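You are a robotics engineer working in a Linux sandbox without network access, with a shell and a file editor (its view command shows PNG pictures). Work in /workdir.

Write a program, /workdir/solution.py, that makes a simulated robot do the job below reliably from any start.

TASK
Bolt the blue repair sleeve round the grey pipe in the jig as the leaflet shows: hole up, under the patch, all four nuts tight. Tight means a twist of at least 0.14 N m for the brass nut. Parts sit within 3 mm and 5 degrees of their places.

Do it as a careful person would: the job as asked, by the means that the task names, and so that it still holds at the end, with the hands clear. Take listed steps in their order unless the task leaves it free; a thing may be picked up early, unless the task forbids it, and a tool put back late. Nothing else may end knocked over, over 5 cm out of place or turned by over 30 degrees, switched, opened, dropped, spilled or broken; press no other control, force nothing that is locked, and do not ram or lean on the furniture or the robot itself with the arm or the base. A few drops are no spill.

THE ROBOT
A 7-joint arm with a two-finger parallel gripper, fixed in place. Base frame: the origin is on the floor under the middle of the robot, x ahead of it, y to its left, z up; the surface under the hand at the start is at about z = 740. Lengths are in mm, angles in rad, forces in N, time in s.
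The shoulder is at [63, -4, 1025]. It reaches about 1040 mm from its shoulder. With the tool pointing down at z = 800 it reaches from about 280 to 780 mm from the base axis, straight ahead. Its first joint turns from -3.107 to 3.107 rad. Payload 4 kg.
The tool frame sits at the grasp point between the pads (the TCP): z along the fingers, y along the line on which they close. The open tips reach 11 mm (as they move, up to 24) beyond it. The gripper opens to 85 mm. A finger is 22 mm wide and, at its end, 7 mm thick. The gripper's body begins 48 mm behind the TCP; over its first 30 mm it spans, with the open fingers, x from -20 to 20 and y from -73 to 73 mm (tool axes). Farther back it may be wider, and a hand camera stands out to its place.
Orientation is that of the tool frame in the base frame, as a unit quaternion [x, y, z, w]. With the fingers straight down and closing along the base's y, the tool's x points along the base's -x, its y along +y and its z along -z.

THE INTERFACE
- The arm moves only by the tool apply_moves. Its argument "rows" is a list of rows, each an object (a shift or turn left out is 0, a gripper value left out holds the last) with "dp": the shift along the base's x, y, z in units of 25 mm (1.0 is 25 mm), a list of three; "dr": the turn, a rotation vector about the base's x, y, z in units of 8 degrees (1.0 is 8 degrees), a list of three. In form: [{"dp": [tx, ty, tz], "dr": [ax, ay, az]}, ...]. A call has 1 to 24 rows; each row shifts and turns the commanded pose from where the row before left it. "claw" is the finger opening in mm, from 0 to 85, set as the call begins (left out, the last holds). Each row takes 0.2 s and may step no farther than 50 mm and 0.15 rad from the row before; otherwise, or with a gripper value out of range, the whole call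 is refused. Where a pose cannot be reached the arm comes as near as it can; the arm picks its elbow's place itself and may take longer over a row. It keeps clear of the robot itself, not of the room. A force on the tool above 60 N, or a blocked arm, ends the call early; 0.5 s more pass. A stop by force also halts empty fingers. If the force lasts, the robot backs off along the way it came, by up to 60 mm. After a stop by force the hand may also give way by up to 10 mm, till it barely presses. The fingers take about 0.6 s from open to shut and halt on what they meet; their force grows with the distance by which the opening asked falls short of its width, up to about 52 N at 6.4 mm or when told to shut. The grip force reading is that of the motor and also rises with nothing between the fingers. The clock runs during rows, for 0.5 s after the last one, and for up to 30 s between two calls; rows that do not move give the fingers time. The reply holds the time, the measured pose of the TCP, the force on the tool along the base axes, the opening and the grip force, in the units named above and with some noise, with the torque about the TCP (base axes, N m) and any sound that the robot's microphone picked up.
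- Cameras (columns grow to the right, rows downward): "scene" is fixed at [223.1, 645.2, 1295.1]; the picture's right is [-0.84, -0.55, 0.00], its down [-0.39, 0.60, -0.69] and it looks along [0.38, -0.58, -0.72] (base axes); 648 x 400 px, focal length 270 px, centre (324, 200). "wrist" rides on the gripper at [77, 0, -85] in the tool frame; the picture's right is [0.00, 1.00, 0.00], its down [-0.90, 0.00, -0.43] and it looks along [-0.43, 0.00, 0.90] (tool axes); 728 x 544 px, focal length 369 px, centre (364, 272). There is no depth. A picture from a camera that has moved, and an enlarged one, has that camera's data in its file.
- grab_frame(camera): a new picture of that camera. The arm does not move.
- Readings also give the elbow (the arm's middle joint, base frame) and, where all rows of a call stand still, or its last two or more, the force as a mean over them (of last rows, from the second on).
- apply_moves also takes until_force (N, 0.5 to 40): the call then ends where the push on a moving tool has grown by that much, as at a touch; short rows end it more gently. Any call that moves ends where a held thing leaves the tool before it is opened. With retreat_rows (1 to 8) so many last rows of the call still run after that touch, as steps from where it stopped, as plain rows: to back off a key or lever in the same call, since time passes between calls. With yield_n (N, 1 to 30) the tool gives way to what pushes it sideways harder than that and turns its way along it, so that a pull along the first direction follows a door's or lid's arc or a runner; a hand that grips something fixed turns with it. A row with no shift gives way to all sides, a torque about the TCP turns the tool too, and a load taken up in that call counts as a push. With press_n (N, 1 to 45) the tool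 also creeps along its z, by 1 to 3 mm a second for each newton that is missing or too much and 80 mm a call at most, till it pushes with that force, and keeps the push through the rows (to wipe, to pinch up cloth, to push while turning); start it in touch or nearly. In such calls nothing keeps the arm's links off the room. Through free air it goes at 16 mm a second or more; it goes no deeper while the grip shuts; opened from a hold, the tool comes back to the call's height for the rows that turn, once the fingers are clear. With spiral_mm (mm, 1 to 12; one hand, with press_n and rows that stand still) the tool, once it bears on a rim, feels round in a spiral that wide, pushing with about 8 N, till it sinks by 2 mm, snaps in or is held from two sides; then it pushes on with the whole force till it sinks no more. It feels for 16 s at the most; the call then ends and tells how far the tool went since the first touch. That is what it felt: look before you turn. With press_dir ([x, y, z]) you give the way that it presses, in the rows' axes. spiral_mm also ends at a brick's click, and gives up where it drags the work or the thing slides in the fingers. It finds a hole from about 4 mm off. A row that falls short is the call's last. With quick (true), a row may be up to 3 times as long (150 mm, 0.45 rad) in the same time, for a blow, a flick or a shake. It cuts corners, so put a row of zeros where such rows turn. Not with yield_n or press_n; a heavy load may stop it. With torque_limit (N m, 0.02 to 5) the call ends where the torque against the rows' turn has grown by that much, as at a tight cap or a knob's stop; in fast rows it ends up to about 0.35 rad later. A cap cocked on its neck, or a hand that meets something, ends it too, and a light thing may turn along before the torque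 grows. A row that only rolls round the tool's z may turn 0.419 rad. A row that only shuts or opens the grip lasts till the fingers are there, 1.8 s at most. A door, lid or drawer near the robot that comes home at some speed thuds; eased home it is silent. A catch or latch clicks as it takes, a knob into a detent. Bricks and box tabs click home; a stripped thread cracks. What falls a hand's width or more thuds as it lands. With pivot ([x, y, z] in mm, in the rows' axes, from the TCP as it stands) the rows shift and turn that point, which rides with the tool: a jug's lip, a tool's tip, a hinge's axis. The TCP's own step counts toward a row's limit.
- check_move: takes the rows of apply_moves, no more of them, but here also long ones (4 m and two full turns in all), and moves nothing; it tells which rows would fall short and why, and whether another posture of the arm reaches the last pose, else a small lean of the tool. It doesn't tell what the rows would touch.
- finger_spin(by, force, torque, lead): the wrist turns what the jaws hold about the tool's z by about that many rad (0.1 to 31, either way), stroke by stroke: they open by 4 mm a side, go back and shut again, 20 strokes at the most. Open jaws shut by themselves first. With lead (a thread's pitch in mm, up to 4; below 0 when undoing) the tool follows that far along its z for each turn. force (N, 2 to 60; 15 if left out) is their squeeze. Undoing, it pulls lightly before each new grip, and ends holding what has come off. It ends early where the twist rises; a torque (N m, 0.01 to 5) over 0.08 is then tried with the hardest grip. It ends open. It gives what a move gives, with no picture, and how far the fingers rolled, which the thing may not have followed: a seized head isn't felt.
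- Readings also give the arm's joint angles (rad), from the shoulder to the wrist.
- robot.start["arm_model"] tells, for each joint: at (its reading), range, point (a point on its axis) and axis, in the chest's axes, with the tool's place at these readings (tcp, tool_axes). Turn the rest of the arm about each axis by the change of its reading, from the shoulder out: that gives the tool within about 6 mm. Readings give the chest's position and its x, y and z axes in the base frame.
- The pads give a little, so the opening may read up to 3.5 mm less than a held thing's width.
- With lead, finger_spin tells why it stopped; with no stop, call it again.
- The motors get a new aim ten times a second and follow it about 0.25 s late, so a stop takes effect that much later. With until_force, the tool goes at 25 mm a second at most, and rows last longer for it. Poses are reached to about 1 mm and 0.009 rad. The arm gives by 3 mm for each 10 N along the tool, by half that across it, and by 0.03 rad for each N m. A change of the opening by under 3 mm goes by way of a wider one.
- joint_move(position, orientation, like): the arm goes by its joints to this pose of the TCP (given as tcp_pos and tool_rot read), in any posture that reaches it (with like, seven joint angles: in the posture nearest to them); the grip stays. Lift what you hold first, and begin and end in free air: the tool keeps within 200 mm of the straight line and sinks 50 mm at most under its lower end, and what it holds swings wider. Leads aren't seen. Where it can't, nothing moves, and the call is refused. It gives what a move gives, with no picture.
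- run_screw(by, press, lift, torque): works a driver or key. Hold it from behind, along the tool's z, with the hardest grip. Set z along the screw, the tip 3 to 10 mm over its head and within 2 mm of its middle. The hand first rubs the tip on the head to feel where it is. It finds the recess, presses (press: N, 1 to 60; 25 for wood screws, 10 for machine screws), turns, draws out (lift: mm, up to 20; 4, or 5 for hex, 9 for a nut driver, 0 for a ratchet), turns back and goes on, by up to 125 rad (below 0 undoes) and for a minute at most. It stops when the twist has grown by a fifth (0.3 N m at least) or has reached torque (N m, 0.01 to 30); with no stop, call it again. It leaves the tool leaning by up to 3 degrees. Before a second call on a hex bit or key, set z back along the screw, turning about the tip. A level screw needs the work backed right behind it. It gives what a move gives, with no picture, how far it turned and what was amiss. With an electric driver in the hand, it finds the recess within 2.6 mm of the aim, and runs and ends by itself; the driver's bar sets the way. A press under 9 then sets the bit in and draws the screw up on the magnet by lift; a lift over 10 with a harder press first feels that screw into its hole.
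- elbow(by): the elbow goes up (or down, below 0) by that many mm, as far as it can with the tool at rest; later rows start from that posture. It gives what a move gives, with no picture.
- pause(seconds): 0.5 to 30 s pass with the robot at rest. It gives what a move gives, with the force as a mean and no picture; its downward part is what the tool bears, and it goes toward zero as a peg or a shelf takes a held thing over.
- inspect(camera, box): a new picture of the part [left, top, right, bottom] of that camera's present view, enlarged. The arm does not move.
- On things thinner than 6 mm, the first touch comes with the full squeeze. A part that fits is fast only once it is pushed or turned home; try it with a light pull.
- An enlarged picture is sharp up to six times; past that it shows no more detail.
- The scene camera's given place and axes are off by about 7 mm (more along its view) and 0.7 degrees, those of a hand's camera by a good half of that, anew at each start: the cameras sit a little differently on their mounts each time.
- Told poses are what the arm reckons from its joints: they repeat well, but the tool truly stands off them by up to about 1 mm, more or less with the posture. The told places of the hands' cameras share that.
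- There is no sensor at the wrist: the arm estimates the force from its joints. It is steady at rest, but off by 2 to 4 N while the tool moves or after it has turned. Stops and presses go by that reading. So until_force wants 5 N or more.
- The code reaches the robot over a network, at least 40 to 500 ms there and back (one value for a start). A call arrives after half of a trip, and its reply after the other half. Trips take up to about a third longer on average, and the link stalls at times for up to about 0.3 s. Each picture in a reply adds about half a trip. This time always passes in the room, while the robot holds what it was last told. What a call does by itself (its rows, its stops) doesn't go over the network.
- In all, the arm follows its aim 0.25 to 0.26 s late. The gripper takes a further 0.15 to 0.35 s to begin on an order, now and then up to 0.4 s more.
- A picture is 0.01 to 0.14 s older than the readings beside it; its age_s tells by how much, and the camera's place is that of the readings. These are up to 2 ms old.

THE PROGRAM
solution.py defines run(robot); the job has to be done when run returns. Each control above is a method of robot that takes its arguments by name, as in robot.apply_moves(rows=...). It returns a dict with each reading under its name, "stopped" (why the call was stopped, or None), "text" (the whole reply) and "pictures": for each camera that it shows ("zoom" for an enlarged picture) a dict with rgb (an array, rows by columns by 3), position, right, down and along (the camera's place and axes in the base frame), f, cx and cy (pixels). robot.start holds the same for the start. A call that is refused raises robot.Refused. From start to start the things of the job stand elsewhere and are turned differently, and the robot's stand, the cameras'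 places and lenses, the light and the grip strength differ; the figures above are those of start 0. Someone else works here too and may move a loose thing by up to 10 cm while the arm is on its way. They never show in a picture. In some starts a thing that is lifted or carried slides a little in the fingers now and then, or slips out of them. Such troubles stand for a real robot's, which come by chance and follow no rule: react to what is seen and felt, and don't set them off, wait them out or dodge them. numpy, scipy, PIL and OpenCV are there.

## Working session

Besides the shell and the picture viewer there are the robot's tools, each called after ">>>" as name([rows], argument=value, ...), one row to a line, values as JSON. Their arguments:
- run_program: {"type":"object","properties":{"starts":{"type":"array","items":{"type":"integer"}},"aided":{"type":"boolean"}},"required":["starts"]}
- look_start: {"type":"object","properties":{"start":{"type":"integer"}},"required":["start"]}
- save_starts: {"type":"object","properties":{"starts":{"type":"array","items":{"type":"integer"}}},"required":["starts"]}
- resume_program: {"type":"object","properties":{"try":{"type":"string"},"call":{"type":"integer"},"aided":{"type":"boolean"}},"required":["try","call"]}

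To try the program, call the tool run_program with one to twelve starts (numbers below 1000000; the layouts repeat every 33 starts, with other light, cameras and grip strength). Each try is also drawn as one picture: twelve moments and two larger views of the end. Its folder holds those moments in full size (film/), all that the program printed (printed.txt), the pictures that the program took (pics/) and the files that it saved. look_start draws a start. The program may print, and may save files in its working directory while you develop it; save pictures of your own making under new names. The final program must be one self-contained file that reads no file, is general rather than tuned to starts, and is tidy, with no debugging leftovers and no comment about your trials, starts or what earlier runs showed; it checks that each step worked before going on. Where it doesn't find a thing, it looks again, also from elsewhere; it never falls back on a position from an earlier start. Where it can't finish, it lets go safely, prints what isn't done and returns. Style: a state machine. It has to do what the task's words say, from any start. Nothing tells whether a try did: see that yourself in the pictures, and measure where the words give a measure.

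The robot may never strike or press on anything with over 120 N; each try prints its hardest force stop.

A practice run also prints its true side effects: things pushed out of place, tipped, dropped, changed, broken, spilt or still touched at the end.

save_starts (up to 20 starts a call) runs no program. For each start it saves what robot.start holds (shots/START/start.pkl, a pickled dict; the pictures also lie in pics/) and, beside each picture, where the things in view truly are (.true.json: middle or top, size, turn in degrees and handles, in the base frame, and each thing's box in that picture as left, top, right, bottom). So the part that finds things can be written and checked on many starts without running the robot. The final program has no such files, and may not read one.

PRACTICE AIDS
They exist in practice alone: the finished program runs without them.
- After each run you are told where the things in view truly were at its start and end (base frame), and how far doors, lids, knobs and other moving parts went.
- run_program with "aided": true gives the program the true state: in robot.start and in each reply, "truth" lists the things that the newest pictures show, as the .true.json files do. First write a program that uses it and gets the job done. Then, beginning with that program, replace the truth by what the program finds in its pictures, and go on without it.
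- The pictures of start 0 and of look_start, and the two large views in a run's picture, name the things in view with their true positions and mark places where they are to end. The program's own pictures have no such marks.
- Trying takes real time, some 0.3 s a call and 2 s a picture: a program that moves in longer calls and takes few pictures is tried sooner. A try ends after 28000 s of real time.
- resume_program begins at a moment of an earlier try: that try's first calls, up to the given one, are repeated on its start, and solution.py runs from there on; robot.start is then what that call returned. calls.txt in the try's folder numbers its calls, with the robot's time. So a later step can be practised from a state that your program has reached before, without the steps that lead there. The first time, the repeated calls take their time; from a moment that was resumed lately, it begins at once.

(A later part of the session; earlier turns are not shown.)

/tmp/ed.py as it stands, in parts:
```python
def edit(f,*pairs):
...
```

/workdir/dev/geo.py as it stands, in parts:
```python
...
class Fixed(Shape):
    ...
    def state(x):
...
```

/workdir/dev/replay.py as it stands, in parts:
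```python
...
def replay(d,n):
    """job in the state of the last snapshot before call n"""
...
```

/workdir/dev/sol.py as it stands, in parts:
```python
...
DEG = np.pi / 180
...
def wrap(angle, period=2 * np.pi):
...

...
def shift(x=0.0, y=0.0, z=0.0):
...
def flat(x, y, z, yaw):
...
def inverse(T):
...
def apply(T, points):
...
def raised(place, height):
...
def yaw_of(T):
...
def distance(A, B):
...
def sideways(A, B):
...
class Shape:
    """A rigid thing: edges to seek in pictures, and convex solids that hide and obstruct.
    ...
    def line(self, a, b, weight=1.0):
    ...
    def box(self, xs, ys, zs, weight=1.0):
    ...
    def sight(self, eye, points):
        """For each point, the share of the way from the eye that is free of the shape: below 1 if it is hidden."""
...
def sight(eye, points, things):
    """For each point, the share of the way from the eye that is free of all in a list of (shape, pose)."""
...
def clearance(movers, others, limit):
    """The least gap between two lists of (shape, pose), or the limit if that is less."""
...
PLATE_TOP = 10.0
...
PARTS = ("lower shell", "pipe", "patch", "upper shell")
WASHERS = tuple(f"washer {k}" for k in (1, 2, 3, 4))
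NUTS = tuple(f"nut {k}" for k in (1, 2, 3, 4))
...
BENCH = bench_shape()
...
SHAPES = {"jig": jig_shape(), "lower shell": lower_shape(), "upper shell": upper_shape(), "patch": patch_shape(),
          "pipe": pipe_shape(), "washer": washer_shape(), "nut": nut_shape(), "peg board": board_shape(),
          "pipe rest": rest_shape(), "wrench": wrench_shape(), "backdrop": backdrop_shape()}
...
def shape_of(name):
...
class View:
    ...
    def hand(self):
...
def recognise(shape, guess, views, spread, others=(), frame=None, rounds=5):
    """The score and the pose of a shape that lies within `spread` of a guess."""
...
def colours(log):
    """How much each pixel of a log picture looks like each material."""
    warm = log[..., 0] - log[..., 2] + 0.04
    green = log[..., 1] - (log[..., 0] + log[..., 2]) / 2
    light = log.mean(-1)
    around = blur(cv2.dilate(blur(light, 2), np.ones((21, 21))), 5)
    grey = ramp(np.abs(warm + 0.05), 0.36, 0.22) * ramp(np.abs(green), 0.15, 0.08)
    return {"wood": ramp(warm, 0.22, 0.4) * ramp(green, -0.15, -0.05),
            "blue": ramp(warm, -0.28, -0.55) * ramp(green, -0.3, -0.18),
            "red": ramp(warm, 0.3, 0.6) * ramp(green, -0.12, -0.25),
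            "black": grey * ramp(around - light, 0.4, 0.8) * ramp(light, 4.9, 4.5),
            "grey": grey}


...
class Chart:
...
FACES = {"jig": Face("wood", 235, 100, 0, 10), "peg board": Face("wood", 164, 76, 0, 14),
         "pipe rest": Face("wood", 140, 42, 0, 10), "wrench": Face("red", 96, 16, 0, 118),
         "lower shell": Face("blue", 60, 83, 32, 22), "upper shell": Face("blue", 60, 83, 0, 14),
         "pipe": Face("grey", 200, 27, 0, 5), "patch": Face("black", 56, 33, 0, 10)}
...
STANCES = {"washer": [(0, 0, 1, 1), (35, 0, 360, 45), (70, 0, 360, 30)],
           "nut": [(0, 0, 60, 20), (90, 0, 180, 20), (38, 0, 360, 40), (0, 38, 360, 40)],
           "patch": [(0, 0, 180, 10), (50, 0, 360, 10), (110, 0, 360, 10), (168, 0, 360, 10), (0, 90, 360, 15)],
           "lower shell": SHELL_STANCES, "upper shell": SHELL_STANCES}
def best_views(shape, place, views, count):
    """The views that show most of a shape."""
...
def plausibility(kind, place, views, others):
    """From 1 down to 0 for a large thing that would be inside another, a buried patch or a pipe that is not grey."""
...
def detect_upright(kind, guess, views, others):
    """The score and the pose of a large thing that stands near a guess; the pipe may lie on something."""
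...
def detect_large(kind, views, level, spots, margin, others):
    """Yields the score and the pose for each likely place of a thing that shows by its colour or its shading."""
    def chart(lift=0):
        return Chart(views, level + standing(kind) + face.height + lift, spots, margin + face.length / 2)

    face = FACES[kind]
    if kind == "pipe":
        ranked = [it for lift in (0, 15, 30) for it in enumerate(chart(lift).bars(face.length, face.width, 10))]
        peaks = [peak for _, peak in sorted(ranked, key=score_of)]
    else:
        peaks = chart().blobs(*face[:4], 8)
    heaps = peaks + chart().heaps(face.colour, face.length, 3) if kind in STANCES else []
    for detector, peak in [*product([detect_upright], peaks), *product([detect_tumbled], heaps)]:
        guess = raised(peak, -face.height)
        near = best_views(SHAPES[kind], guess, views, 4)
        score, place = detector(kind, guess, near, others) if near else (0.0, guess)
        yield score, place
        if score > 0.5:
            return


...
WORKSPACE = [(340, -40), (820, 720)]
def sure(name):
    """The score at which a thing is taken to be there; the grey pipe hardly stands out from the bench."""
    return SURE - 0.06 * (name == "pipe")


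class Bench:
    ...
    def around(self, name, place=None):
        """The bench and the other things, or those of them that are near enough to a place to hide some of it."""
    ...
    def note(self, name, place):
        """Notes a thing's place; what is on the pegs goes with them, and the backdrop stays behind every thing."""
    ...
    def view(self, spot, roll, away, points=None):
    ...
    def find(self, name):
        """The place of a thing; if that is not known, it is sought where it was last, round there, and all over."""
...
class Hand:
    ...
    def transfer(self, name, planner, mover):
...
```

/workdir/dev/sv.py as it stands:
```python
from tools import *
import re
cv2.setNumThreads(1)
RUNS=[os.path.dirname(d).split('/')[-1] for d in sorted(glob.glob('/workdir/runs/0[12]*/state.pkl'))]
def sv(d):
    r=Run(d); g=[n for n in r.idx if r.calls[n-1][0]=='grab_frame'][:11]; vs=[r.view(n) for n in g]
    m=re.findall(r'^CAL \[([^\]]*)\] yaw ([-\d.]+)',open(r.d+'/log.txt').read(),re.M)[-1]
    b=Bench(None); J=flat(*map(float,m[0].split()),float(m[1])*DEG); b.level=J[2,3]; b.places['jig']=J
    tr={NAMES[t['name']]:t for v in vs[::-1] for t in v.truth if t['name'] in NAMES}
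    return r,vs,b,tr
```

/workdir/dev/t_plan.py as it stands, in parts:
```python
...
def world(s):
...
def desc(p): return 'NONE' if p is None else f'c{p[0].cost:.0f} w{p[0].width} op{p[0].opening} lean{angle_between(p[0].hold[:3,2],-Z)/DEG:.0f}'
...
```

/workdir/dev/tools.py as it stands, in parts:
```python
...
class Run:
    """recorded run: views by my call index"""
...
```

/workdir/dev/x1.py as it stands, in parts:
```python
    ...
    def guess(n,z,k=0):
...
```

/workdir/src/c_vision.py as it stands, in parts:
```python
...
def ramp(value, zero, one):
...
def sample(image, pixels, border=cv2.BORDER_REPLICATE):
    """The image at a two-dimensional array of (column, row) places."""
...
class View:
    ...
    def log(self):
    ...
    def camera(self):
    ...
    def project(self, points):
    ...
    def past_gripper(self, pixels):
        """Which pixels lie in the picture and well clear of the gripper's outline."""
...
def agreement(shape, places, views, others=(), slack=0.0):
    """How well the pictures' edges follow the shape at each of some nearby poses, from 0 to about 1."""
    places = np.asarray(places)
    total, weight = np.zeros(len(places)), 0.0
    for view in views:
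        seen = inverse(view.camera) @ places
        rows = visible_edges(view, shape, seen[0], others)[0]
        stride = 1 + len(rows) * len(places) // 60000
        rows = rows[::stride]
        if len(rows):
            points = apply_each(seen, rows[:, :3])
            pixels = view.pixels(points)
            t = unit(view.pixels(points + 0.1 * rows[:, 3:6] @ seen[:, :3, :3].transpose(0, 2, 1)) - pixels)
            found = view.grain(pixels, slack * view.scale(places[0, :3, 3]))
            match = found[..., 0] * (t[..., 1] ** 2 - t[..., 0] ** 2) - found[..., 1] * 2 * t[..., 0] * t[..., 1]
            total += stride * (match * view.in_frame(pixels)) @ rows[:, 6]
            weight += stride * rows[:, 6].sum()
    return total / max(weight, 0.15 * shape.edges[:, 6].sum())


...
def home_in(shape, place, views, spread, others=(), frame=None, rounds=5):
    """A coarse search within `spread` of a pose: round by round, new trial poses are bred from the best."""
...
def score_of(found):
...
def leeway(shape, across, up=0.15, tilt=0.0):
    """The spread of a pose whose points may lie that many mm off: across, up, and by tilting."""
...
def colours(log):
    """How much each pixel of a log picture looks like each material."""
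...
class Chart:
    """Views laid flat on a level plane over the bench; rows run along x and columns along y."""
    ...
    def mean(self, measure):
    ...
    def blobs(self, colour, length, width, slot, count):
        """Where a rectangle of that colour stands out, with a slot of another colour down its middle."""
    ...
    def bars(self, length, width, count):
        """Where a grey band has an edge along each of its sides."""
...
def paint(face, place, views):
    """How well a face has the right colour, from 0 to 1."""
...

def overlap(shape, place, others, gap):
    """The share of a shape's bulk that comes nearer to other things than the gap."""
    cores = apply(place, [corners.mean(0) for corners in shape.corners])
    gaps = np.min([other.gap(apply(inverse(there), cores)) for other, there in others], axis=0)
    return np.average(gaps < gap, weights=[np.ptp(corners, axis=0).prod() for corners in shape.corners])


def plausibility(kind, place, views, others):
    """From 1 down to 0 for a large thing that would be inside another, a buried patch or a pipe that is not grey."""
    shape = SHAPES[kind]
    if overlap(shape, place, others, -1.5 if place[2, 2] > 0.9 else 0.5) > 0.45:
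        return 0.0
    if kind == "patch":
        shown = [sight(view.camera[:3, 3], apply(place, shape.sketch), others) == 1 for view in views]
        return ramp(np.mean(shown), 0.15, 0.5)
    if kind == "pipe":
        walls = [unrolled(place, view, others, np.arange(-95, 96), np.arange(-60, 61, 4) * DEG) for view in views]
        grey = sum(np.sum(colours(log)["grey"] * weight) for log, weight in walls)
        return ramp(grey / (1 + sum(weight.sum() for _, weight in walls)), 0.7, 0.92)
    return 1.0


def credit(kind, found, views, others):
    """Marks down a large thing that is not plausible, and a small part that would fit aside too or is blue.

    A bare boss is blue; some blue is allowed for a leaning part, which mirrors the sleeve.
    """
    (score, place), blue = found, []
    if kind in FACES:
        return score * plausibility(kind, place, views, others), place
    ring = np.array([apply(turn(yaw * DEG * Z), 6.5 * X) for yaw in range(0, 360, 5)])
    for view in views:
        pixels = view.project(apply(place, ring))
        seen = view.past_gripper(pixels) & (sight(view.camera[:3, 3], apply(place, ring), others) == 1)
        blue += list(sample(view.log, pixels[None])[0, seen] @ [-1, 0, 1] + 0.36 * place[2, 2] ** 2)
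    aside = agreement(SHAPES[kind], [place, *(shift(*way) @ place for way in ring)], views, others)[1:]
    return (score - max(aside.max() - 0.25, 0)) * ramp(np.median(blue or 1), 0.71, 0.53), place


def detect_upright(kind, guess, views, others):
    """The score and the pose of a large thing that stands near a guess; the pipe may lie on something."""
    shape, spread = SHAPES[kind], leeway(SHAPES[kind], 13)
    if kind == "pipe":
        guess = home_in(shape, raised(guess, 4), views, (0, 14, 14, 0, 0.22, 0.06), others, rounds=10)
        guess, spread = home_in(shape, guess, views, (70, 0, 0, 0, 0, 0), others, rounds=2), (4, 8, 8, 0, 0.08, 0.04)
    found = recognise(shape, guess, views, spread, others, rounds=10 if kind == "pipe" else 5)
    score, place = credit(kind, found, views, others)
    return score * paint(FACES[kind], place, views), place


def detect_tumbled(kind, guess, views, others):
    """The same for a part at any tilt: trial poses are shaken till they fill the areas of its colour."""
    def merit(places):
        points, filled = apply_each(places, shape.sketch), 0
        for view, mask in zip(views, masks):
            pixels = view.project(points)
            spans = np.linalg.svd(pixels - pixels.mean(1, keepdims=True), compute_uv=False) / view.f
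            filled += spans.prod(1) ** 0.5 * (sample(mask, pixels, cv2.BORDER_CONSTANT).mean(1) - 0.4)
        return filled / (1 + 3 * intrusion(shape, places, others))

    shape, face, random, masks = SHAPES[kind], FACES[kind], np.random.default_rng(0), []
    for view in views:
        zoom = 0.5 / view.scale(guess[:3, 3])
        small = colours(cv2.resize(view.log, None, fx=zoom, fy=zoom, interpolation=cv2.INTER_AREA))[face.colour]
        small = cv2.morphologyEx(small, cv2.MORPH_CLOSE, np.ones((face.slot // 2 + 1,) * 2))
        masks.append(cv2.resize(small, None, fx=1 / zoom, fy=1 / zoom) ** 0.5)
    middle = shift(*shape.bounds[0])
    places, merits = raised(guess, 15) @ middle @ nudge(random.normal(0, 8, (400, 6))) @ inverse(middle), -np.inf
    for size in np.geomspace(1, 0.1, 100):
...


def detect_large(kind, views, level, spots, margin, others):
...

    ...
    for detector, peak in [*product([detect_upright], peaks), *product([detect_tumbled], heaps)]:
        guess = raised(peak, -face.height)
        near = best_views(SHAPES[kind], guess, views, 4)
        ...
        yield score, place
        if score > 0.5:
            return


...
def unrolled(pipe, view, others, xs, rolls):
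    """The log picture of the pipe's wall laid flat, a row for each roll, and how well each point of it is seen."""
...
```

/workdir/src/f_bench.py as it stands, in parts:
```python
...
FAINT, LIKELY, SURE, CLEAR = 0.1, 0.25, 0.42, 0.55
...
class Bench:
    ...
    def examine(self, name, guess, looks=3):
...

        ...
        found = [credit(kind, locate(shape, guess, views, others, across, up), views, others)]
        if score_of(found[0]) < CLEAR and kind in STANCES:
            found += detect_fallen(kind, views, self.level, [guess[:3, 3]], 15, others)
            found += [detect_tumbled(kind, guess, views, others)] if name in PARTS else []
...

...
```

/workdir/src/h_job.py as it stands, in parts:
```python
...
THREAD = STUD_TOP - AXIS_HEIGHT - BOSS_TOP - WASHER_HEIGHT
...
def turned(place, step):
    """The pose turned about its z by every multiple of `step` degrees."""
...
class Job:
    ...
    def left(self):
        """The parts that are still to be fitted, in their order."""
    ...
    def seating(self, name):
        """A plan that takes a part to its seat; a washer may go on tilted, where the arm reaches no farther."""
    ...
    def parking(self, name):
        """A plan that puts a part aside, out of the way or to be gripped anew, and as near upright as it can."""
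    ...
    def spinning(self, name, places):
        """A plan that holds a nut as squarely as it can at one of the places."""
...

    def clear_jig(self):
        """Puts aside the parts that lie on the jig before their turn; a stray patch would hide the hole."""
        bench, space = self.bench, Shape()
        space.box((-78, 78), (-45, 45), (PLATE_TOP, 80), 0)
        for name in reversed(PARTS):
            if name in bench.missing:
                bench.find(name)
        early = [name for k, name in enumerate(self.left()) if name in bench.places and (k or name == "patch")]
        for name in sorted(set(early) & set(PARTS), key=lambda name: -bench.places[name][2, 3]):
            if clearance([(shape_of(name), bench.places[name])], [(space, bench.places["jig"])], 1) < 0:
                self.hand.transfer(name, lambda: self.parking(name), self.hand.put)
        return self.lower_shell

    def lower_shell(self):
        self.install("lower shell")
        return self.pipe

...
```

```bash
cd /workdir/dev; export OMP_NUM_THREADS=1 OPENBLAS_NUM_THREADS=1; sleep 30; cat /tmp/sv[01].txt | awk '$3<0.45||$5>0.3||$8<0.3||$10>$8-0.1||$13<0.38||$14>$13||$15>0.31'; cat > t_plaus.py <<'E'
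from sv import *
n=0
for d in RUNS[int(sys.argv[1])::2]:
    if d<'012': continue
    r=Run(d)
    for ns,name,T,sc in r.state['fits']:
        if name in FACES and sc>.36 and len(ns)<=3:
            pl=[x for x in r.state['notes'] if x[1]<=ns[0]]
            pl=pl[-1][2]['places'] if pl and pl[-1][2]['places'] else [x for x in r.state['notes'] if x[2]['places']][0][2]['places']
            others=[(BENCH,shift(z=r.state['level']))]+[(shape_of(k),p) for k,p in pl.items() if k not in(name,'backdrop') and distance(p,T)<220]
            p=plausibility(name,T,[r.view(k) for k in ns] if name in('pipe','patch') else [],others); n+=1
            if p<.97: print(d.split('start')[1],ns[-1],len(ns),name,round(sc,2),round(p,2),T[:3,3].round(),end=' | ',flush=True)
print(n)
E
(timeout 500 python3 t_plaus.py 0 > /tmp/r0.txt 2>&1 &); timeout 500 python3 t_plaus.py 1; sleep 15; cat /tmp/r0.txt
```

```text
165 peg_board 0.57 0.00 0.00 1 pipe_rest 0.46 0.00 0.00 3 pipe 0.00 0.23 0.29 28
184 peg_board 0.57 0.00 0.00 1 pipe_rest 0.31 0.00 0.00 3 pipe 0.36 0.33 0.34 35
205 peg_board 0.58 0.00 0.00 1 pipe_rest 0.42 0.00 0.00 3 pipe 0.46 0.00 0.34 33
208 peg_board 0.57 0.00 0.00 1 pipe_rest 0.41 0.00 0.00 3 pipe 0.43 0.21 0.37 32
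275 peg_board 0.56 0.00 0.00 1 pipe_rest 0.28 0.00 -0.00 3 pipe 0.51 0.00 0.19 13
281 peg_board 0.54 0.00 0.00 2 pipe_rest 0.31 0.00 0.23 3 pipe 0.50 0.00 0.29 35
44 peg_board 0.54 0.00 0.00 1 pipe_rest 0.25 0.00 0.21 3 pipe 0.41 0.12 0.29 37
76 peg_board 0.51 0.00 0.00 1 pipe_rest 0.40 0.00 0.00 3 pipe 0.46 0.37 0.32 36
99 peg_board 0.56 0.00 0.00 1 pipe_rest 0.43 0.00 -0.00 4 pipe 0.35 0.36 0.23 45
144 peg_board 0.58 0.00 0.00 2 pipe_rest 0.39 0.00 -0.00 3 pipe 0.45 0.23 0.40 41
176 peg_board 0.52 0.00 0.00 1 pipe_rest 0.23 0.00 0.22 3 pipe 0.45 0.18 0.34 31
180 peg_board 0.51 0.00 0.30 3 pipe_rest 0.41 0.00 0.00 3 pipe 0.51 0.38 0.35 11
218 peg_board 0.56 0.00 0.00 1 pipe_rest 0.44 0.00 0.00 3 pipe 0.53 0.00 0.32 8
265 peg_board 0.00 0.00 0.21 4 pipe_rest 0.38 0.00 0.19 3 pipe 0.52 0.33 0.00 9
277 peg_board 0.50 0.00 0.23 4 pipe_rest 0.36 0.00 0.00 3 pipe 0.50 0.00 0.38 36
102 365 1 pipe 0.64 0.0 [705. 279. 773.] | 102 369 1 pipe 0.65 0.0 [704. 279. 773.] | 102 377 1 pipe 0.66 0.0 [705. 279. 773.] | 102 379 1 pipe 0.65 0.0 [705. 279. 773.] | 108 443 1 pipe 0.65 0.0 [555. 328. 773.] | 108 447 1 pipe 0.65 0.0 [555. 328. 773.] | 108 455 1 pipe 0.69 0.0 [554. 329. 773.] | 108 457 1 pipe 0.64 0.0 [554. 329. 773.] | 111 520 1 pipe 0.65 0.0 [654. 331. 772.] | 111 524 1 pipe 0.64 0.0 [654. 331. 773.] | 111 532 1 pipe 0.66 0.0 [654. 331. 772.] | 111 534 1 pipe 0.64 0.0 [654. 331. 772.] | 116 401 1 pipe 0.66 0.0 [556. 230. 772.] | 116 405 1 pipe 0.67 0.0 [556. 230. 772.] | 116 413 1 pipe 0.67 0.0 [556. 230. 772.] | 116 415 1 pipe 0.66 0.0 [556. 230. 772.] | 99 408 1 pipe 0.67 0.0 [606. 280. 773.] | 99 412 1 pipe 0.67 0.0 [606. 280. 773.] | 99 420 1 pipe 0.67 0.0 [606. 280. 773.] | 99 422 1 pipe 0.66 0.0 [606. 279. 773.] | 203 184 3 patch 0.48 0.0 [723. 208. 752.] | 203 190 3 patch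 0.47 0.0 [730. 237. 760.] | 203 196 3 patch 0.57 0.0 [738. 232. 758.] | 265 294 3 upper shell 0.46 0.0 [555. 232. 772.] | 930
101 604 1 pipe 0.64 0.0 [654. 231. 772.] | 101 608 1 pipe 0.63 0.0 [654. 231. 772.] | 101 616 1 pipe 0.66 0.0 [654. 231. 772.] | 101 618 1 pipe 0.64 0.0 [654. 231. 772.] | 107 368 1 pipe 0.63 0.0 [555. 231. 772.] | 107 372 1 pipe 0.64 0.0 [554. 231. 772.] | 107 380 1 pipe 0.65 0.0 [555. 230. 772.] | 107 382 1 pipe 0.64 0.0 [554. 230. 772.] | 109 551 1 pipe 0.69 0.0 [606. 380. 773.] | 109 555 1 pipe 0.71 0.0 [606. 380. 773.] | 109 563 1 pipe 0.69 0.0 [606. 380. 773.] | 109 565 1 pipe 0.69 0.0 [606. 380. 773.] | 113 1119 1 pipe 0.68 0.0 [654. 282. 771.] | 113 1123 1 pipe 0.69 0.0 [654. 282. 771.] | 113 1131 1 pipe 0.68 0.0 [654. 283. 772.] | 113 1133 1 pipe 0.68 0.0 [654. 283. 771.] | 117 545 1 pipe 0.64 0.0 [654. 231. 773.] | 117 549 1 pipe 0.63 0.0 [654. 231. 773.] | 117 557 1 pipe 0.64 0.0 [654. 229. 772.] | 117 559 1 pipe 0.65 0.0 [654. 229. 772.] | 205 68 3 patch 0.68 0.0 [564. 188. 758.] | 208 195 3 patch 0.65 0.0 [627. 409. 737.] | 208 201 3 patch 0.6 0.03 [627. 409. 738.] | 208 207 3 patch 0.65 0.0 [627. 409. 737.] | 272 94 3 pipe 0.37 0.0 [771. 429. 752.] | 272 158 3 pipe 0.37 0.0 [728. 221. 757.] | 886
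```

```bash
cd /workdir/dev; export OMP_NUM_THREADS=1 OPENBLAS_NUM_THREADS=1; python3 - <<'E'
from ed import edit
edit('c_vision.py',('        walls = [unrolled(place','    return 1.0\n'),'''        back = apply(place, list(product(range(-95, 96, 4), (-7, -3, 3, 7), [12])))
        grey = np.concatenate([colours(log[None])["grey"][0, seen] for log, seen in glimpses(back, views, others)])
        return ramp(grey.sum() / (len(grey) + 1), 0.7, 0.92)
''','def overlap(shape','''def glimpses(points, views, others):
    """Yields for each view the log colours at the points, and which of them it sees."""
    for view in views:
        pixels = view.project(points)
        free = sight(view.camera[:3, 3], points, others) == 1
        yield sample(view.log, pixels[None])[0], free & view.past_gripper(pixels)


def overlap(shape''',
'    (score, place), blue = found, []\n','    score, place = found\n',
('    for view in views:\n        pixels = view.project(apply(place, ring))','    aside = agreement'),'''    blue = [it for log, seen in glimpses(apply(place, ring), views, others)
            for it in log[seen] @ [-1, 0, 1] + 0.36 * place[2, 2] ** 2]
''')
E
cd ..; ./build.sh; cd dev; (timeout 500 python3 t_plaus.py 0 > /tmp/r0.txt 2>&1 &); cat > /tmp/r.py <<'E'
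import sys; sys.path.insert(0,'/workdir/dev')
from sv import *
ims=[]
for d in [x for x in RUNS if x.split('start')[1] in('165','265')]:
    r,vs,b,tr=sv(d); ch=Chart(vs,b.level+16,WORKSPACE,100); pk=ch.bars(200,27,10) if '165' in d else ch.blobs('wood',164,76,0,8)
    im=np.uint8(np.clip(np.exp(ch.mean(lambda l:l))-20,0,255)).copy()
    for P in pk:
        c=(P[:2,3]-ch.points[0,0,:2])/2; e=45*P[:2,0]
        cv2.line(im,tuple((c-e)[::-1].astype(int).tolist()),tuple((c+e)[::-1].astype(int).tolist()),(255,0,0),1)
    m=ch.mean(lambda l:colours(l)['grey']-colours(l)['black'] if '165' in d else colours(l)['wood'])
    ims.append(np.hstack([im,np.uint8(255*np.dstack([m]*3)),cv2.resize(vs[2 if '165' in d else 1].rgb,(455,340))])); print(d,r.mount.cast)
Image.fromarray(np.vstack(ims)).save('/workdir/pics/m.png')
E
timeout 200 python3 /tmp/r.py; timeout 400 python3 t_plaus.py 1;  cat /tmp/r0.txt
```

```text
014_start165 [ 0.04  0.   -0.04]
018_start265 [ 0.02 -0.01 -0.01]
203 184 3 patch 0.48 0.0 [723. 208. 752.] | 203 190 3 patch 0.47 0.0 [730. 237. 760.] | 203 196 3 patch 0.57 0.0 [738. 232. 758.] | 265 294 3 upper shell 0.46 0.0 [555. 232. 772.] | 930
205 68 3 patch 0.68 0.0 [564. 188. 758.] | 208 195 3 patch 0.65 0.0 [627. 409. 737.] | 208 201 3 patch 0.6 0.03 [627. 409. 738.] | 208 207 3 patch 0.65 0.0 [627. 409. 737.] | 272 94 3 pipe 0.37 0.0 [771. 429. 752.] | 272 158 3 pipe 0.37 0.0 [728. 221. 757.] | 886
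```

View /workdir/pics/m.png

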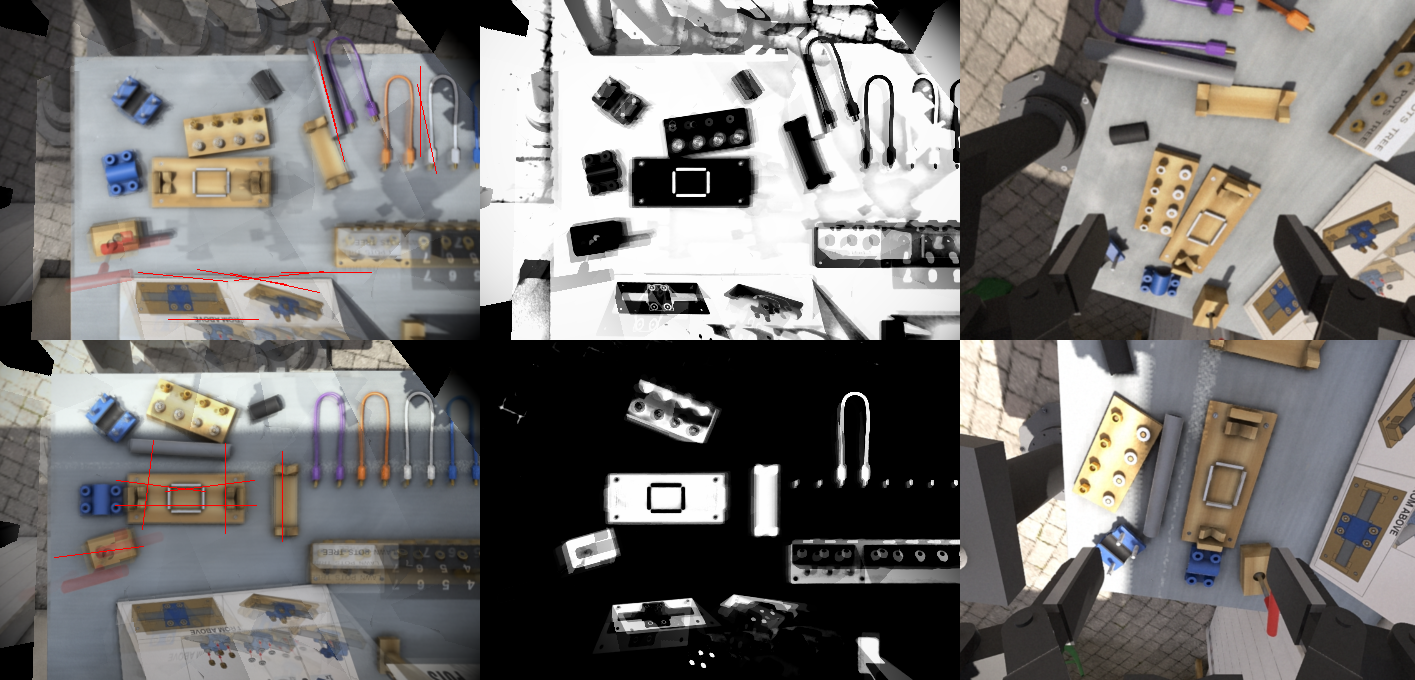

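```bash
cd /workdir/dev; export OMP_NUM_THREADS=1 OPENBLAS_NUM_THREADS=1; python3 - <<'E'
from ed import edit
edit('c_vision.py','''    return {"wood": ramp(warm, 0.22, 0.4) *''','''    glare = ramp(log[..., 0], 5.45, 5.55)
    return {"wood": ramp(warm + glare * (warm - 0.04), 0.22, 0.4) *''',
'chart().blobs(*face[:4], 8)','chart().blobs(*face[:4], 8 if kind in STANCES else 20)')
E
cd ..; ./build.sh; cd dev; timeout 100 python3 t_sv.py "peg board,pipe rest" 265 176 44 113; cat > /tmp/r.py <<'E'
import sys; sys.path.insert(0,'/workdir/dev')
from sv import *
import sol
for d in [x for x in RUNS if x.split('start')[1] in('165','99','184')]:
    r,vs,b,tr=sv(d); t=tr['pipe']; T=flat(*t['centre'],t['yaw']*DEG); sh=SHAPES['pipe']; oth=b.around('pipe')
    near=best_views(sh,T,vs,4); s,P=recognise(sh,T,near,(4,4,4,0,.03,.03),oth); print(d,'true',round(s,2),plausibility('pipe',P,near,oth),[v.n for v in near])
    def off(P): return (*(inverse(T)@P)[:3,3].round().astype(int).tolist(),round(wrap(yaw_of(P)-yaw_of(T),np.pi)/DEG),round(P[2,0]/DEG))
    for lift in (0,15,30):
        for k,p in enumerate(Chart(vs,b.level+18.4+lift,WORKSPACE,100).bars(200,27,10)):
            if sideways(p,T)<80:
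                g=raised(p,-5); s,P=detect_upright('pipe',g,best_views(sh,g,vs,4),oth); print('  ',lift,k,off(g),round(s,2),off(P))
E
timeout 300 python3 /tmp/r.py
```

```text
44 peg_board 0.54 0.00 0.00 1 pipe_rest 0.25 0.11 0.21 6
113 peg_board 0.52 0.00 0.00 1 pipe_rest 0.33 0.08 0.09 6
176 peg_board 0.52 0.00 0.00 1 pipe_rest 0.23 0.10 0.22 6
265 peg_board 0.43 0.00 0.21 7 pipe_rest 0.38 0.00 0.19 6
012_start99 true 0.5 1.0 [8, 10, 15, 21]
   0 0 (-2, 2, 1, -1, 0) 0.16 (1, 16, -1, 3, 0)
   0 1 (66, -1, 1, -1, 0) 0.08 (63, 2, 12, -4, 8)
   0 9 (-74, 2, 1, 2, 0) 0.26 (2, 5, 15, 3, 8)
   15 0 (10, 5, 16, -4, 0) 0.33 (7, 5, 24, 0, -14)
   15 8 (77, 6, 16, 2, 0) 0.33 (4, -4, 19, -1, -5)
   30 0 (35, 6, 31, 2, 0) 0.16 (31, 17, 21, 3, 13)
   30 9 (-33, 8, 31, -4, 0) 0.22 (-2, 13, 20, 0, 12)
014_start165 true 0.44 1.0 [8, 10, 15, 21]
   0 0 (-5, 3, 1, 0, 0) 0.27 (-4, 13, 6, 7, 5)
   0 1 (63, 2, 1, 0, 0) 0.08 (62, 3, 11, -3, 9)
   15 0 (38, 4, 16, 0, 0) 0.05 (39, 0, 29, 2, 13)
   30 2 (41, 6, 31, 3, 0) 0.01 (51, -2, 34, 1, 14)
014_start184 true 0.45 1.0 [13, 8, 15, 10]
   0 2 (7, -2, 0, -2, 0) 0.33 (8, -2, 2, -2, 4)
   0 9 (78, 0, 0, 1, 0) 0.04 (92, 15, -1, -3, -1)
   15 3 (29, 3, 15, 1, 0) 0.36 (1, -3, 7, 1, -5)
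   30 7 (41, 4, 30, 1, 0) 0.27 (18, -4, 38, -2, -2)
```

```bash
cd /workdir/dev; export OMP_NUM_THREADS=1 OPENBLAS_NUM_THREADS=1; python3 - <<'E'
from ed import edit
edit('c_vision.py',('def detect_upright(','def detect_tumbled('),'''def detect_upright(kind, guess, views, others):
    """The score and the pose of a large thing that stands near a guess."""
    found = recognise(SHAPES[kind], guess, views, leeway(SHAPES[kind], 13), others)
    score, place = credit(kind, found, views, others)
    return score * paint(FACES[kind], place, views), place


def detect_pipe(kind, guess, views, others):
    """The same for the pipe, lying level or sloping: first its sides are sought, and then its ends."""
    shape, found = SHAPES[kind], []
    for spread in ((0, 6, 2, 0, 0.02, 0.05), (0, 12, 9, 0, 0.08, 0.06), (0, 12, 20, 0, 0.3, 0.08)):
        place = home_in(shape, guess, views, spread, others, rounds=7)
        place = home_in(shape, place, views, (70, 0, 0, 0, 0, 0), others, rounds=2)
        found.append(credit(kind, recognise(shape, place, views, (4, 3, 4, 0, 0.04, 0.02), others), views, others))
    return max(found, key=score_of)


''',
('    if kind == "pipe":\n        ranked','        guess = raised(peak'),'''    if kind == "pipe":
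        ranked = [it for lift in (0, 15, 30) for it in enumerate(chart(lift).bars(face.length, face.width, 8))]
        trials = [(detect_pipe, peak) for _, peak in sorted(ranked, key=score_of)]
    elif kind in STANCES:
        blobs, heaps = chart().blobs(*face[:4], 8), chart().heaps(face.colour, face.length, 3)
        trials = [*product([detect_upright], blobs), *product([detect_tumbled], blobs + heaps)]
    else:
        trials = product([detect_upright], chart().blobs(*face[:4], 20))
    for detector, peak in trials:
''','        if score > 0.5:\n            return\n','        if score > (0.44 if kind == "pipe" else 0.5):\n            return\n')
edit('f_bench.py','''        if score_of(found[0]) < CLEAR and kind in STANCES:
''','''        if score_of(found[0]) < CLEAR and kind == "pipe":
            found.append(detect_pipe(kind, guess, views, others))
        elif score_of(found[0]) < CLEAR and kind in STANCES:
''')
E
cd ..; ./build.sh; cd dev; sed -i 's/detect_upright/detect_pipe/' /tmp/r.py; timeout 300 python3 /tmp/r.py; for k in 0 1; do (timeout 3000 python3 t_sv.py "pipe" $k > /tmp/sv$k.txt 2>&1 &); done; sleep 400; cat /tmp/sv[01].txt | sed 's/pipe //' | tr '\n' '|'
```

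```text
012_start99 true 0.5 1.0 [8, 10, 15, 21]
   0 0 (-2, 2, 1, -1, 0) 0.42 (1, 3, 1, 2, 0)
   0 1 (66, -1, 1, -1, 0) 0.42 (1, 4, 2, 2, 1)
   0 9 (-74, 2, 1, 2, 0) 0.55 (1, 0, 1, 0, 0)
   15 0 (10, 5, 16, -4, 0) 0.39 (4, 0, 13, -1, -1)
   15 8 (77, 6, 16, 2, 0) 0.39 (4, 0, 13, -1, -1)
   30 0 (35, 6, 31, 2, 0) 0.19 (38, 20, 23, 4, 8)
   30 9 (-33, 8, 31, -4, 0) 0.23 (-28, -2, 12, -11, -7)
014_start165 true 0.44 1.0 [8, 10, 15, 21]
   0 0 (-5, 3, 1, 0, 0) 0.36 (-1, 10, -1, 5, -1)
   0 1 (63, 2, 1, 0, 0) 0.43 (-1, 3, 0, 1, 0)
   15 0 (38, 4, 16, 0, 0) 0.4 (-2, 7, 0, 0, 0)
   30 2 (41, 6, 31, 3, 0) 0.18 (8, -3, 18, -1, 3)
014_start184 true 0.45 1.0 [13, 8, 15, 10]
   0 2 (7, -2, 0, -2, 0) 0.45 (2, -2, -1, -1, 0)
   0 9 (78, 0, 0, 1, 0) 0.45 (1, -1, -2, 0, 0)
   15 3 (29, 3, 15, 1, 0) 0.37 (10, -3, 12, 0, 3)
   30 7 (41, 4, 30, 1, 0) 0.3 (18, -3, 37, 0, -2)
33 0.47 0.00 0.00 8|36 0.50 0.00 0.00 8|39 0.50 0.00 0.34 17|41 0.43 0.00 0.30 45|48 0.49 0.36 0.29 13|66 0.44 0.00 0.20 22|69 0.46 0.00 0.00 8|75 0.52 0.00 0.00 8|78 0.44 0.00 0.00 8|83 0.43 0.00 0.27 47|101 0.42 0.35 0.27 47|107 0.52 0.00 0.00 8|109 0.47 0.00 0.00 9|113 0.53 0.00 0.00 8|117 0.52 0.00 0.00 8|132 0.52 0.00 0.00 8|134 0.50 0.00 0.00 8|141 0.42 0.21 0.27 49|146 0.47 0.00 0.00 8|165 0.46 0.36 0.23 12|168 0.46 0.00 0.00 7|172 0.46 0.32 0.00 9|178 0.58 0.00 0.29 9|184 0.45 0.00 0.34 18|34 0.50 0.00 0.00 8|38 0.52 0.00 0.00 8|40 0.43 0.00 0.28 46|44 0.41 0.00 0.32 45|53 0.51 0.00 0.28 11|68 0.41 0.29 0.26 47|74 0.55 0.00 0.28 15|76 0.46 0.26 0.32 13|82 0.36 0.29 0.28 48|84 0.56 0.00 0.22 18|102 0.51 0.00 0.23 17|108 0.40 0.31 0.31 49|111 0.52 0.00 0.00 8|116 0.50 0.00 0.00 7|99 0.43 0.19 0.27 46|133 0.53 0.00 0.00 7|
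```

```bash
cd /workdir/dev; export OMP_NUM_THREADS=1 OPENBLAS_NUM_THREADS=1; python3 - <<'E'
from ed import edit
edit('h_job.py',('    def clear_jig(self):','    def lower_shell(self):'),'''    def clear_jig(self):
        """Puts aside the parts that lie on the jig or the lower shell too early; a stray patch would hide the hole."""
        bench, space = self.bench, Shape()
        space.box((-78, 78), (-45, 45), (PLATE_TOP, 80), 0)
        for name in reversed(PARTS):
            if name in bench.missing:
                bench.find(name)
        needed = [(space, bench.places["jig"]), (SHAPES["lower shell"], raised(bench.find("lower shell"), 8))]
        early = [name for k, name in enumerate(self.left()) if name in bench.places and (k or name == "patch")]
        for name in sorted(set(early) & set(PARTS), key=lambda name: -bench.places[name][2, 3]):
            if clearance([(shape_of(name), bench.places[name])], needed, 1) < 0:
                self.hand.transfer(name, lambda: self.parking(name), self.hand.put)
        return self.lower_shell

''')
E
cd ..; ./build.sh; cd dev; sleep 240; cat /tmp/sv[01].txt | wc -l; cat /tmp/sv[01].txt | awk '$3<0.4||$4>$3||$5>0.33' | tr '\n' '|'; cat > /tmp/r.py <<'E'
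import sys; sys.path.insert(0,'/workdir/dev')
from replay import *
for d,n in (('018_start284',86),('018_start265',127),('018_start265',165),('015_start205',152)):
    r,job,b=replay(d,n); ns,name,T,sc=[f for f in r.state['fits'] if f[0][-1]==n][0]
    s,P=detect_pipe('pipe',T,[r.view(k) for k in ns],b.around('pipe',T)); print(d,n,round(sc,2),round(s,2),P[:3,3],[t['centre'] for t in r.view(n).truth if 'grey pipe' in t['name']])
from t_plan import *
for Jx in ((705,330),(705,380),(755,230),(505,230)):
    job,b=world(20); b.places['jig']=flat(*Jx,740,np.pi/2); b.places['backdrop']=shift(Jx[0]+120,Jx[1],740); del b.places['pipe rest']; b.note('peg board',flat(Jx[0]-165,Jx[1],740,np.pi/2)); b.note('patch',flat(500,550,738,0)); b.note('pipe',flat(560,620,753.4,0)); out=''
    for n in PARTS+WASHERS+NUTS:
        seat=job.seat(n); p=job.spinning(n,turned(raised(seat,THREAD),15)) if n in NUTS else job.seating(n)
        if p is None or p[0].cost: out+=f' {n} {desc(p)};'
        b.pegged.pop(n,None); b.note(n,seat)
    print(Jx,out)
E
timeout 300 python3 /tmp/r.py
```

```text
68
39 pipe 0.50 0.00 0.34 17|184 pipe 0.45 0.00 0.34 18|208 pipe 0.43 0.00 0.37 47|82 pipe 0.36 0.29 0.28 48|144 pipe 0.45 0.00 0.37 12|148 pipe 0.39 0.25 0.29 46|176 pipe 0.44 0.00 0.35 14|200 pipe 0.39 0.29 0.24 42|018_start284 86 0.29 0.64 [666.55 342.56 783.41] [[667.0, 341.0, 784.0]]
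018_start265 127 0.23 0.63 [441.25 220.34 753.83] [[441.0, 219.0, 753.0]]
018_start265 165 0.37 0.63 [450.4  223.2  754.18] [[450.0, 222.0, 753.0]]
015_start205 152 0.34 0.64 [558.09 419.92 753.41] [[558.0, 418.0, 753.0]]
(705, 330)  pipe c3 w26.8 op34.8 lean10; patch c4 w56 op64 lean2; upper shell c4 w76.3 op84.3 lean2; washer 2 c12 w18.7 op26.7 lean6; washer 4 c18 w18.7 op26.7 lean9; nut 2 c60 w13 op21 lean6; nut 4 NONE;
(705, 380)  lower shell c7 w59.6 op67.6 lean0; pipe c3 w26.8 op34.8 lean10; patch c12 w56 op64 lean6; upper shell c10 w60 op68 lean0; washer 1 c8 w18.7 op26.7 lean4; washer 2 c18 w18.7 op26.7 lean9; washer 4 c20 w18.7 op26.7 lean0; nut 1 c40 w13 op21 lean4; nut 2 NONE; nut 4 NONE;
(755, 230)  lower shell c4 w59.6 op67.6 lean2; pipe c3 w26.8 op34.8 lean10; patch c4 w56 op64 lean2; upper shell c10 w60 op68 lean0; washer 2 c18 w18.7 op26.7 lean9; washer 4 c18 w18.7 op26.7 lean9; nut 2 NONE; nut 4 NONE;
(505, 230)  pipe c3 w26.8 op34.8 lean10; upper shell NONE; washer 1 c4 w18.7 op26.7 lean2;
```

```bash
cd /workdir && ls && wc -l src/*.py && awk 'length>120' src/*.py | head && cat build.sh && ./build.sh && wc -l solution.py && python3 -c "import ast;ast.parse(open('solution.py').read())" && cp -r src /tmp/src_v8 && cp solution.py /tmp/solution_v8.py
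```

```text
K.sh
L.sh
build.sh
dev
mont.py
pics
runs
shots
solution.py
src
start0
tru.py
   247 src/a_geometry.py
   249 src/b_parts.py
   580 src/c_vision.py
   170 src/d_arm.py
    66 src/e_grips.py
   265 src/f_bench.py
   249 src/g_hand.py
   306 src/h_job.py
  2132 total
#!/bin/bash
# build.sh [dev files...]: dev/sol.py is always the plain concatenation; solution.py gets the dev files appended
cd /workdir; cat src/[a-z]_*.py > dev/sol.py; cat dev/sol.py "$@" > solution.py; python3 -c "import ast;ast.parse(open('solution.py').read())"
2132 solution.py
```

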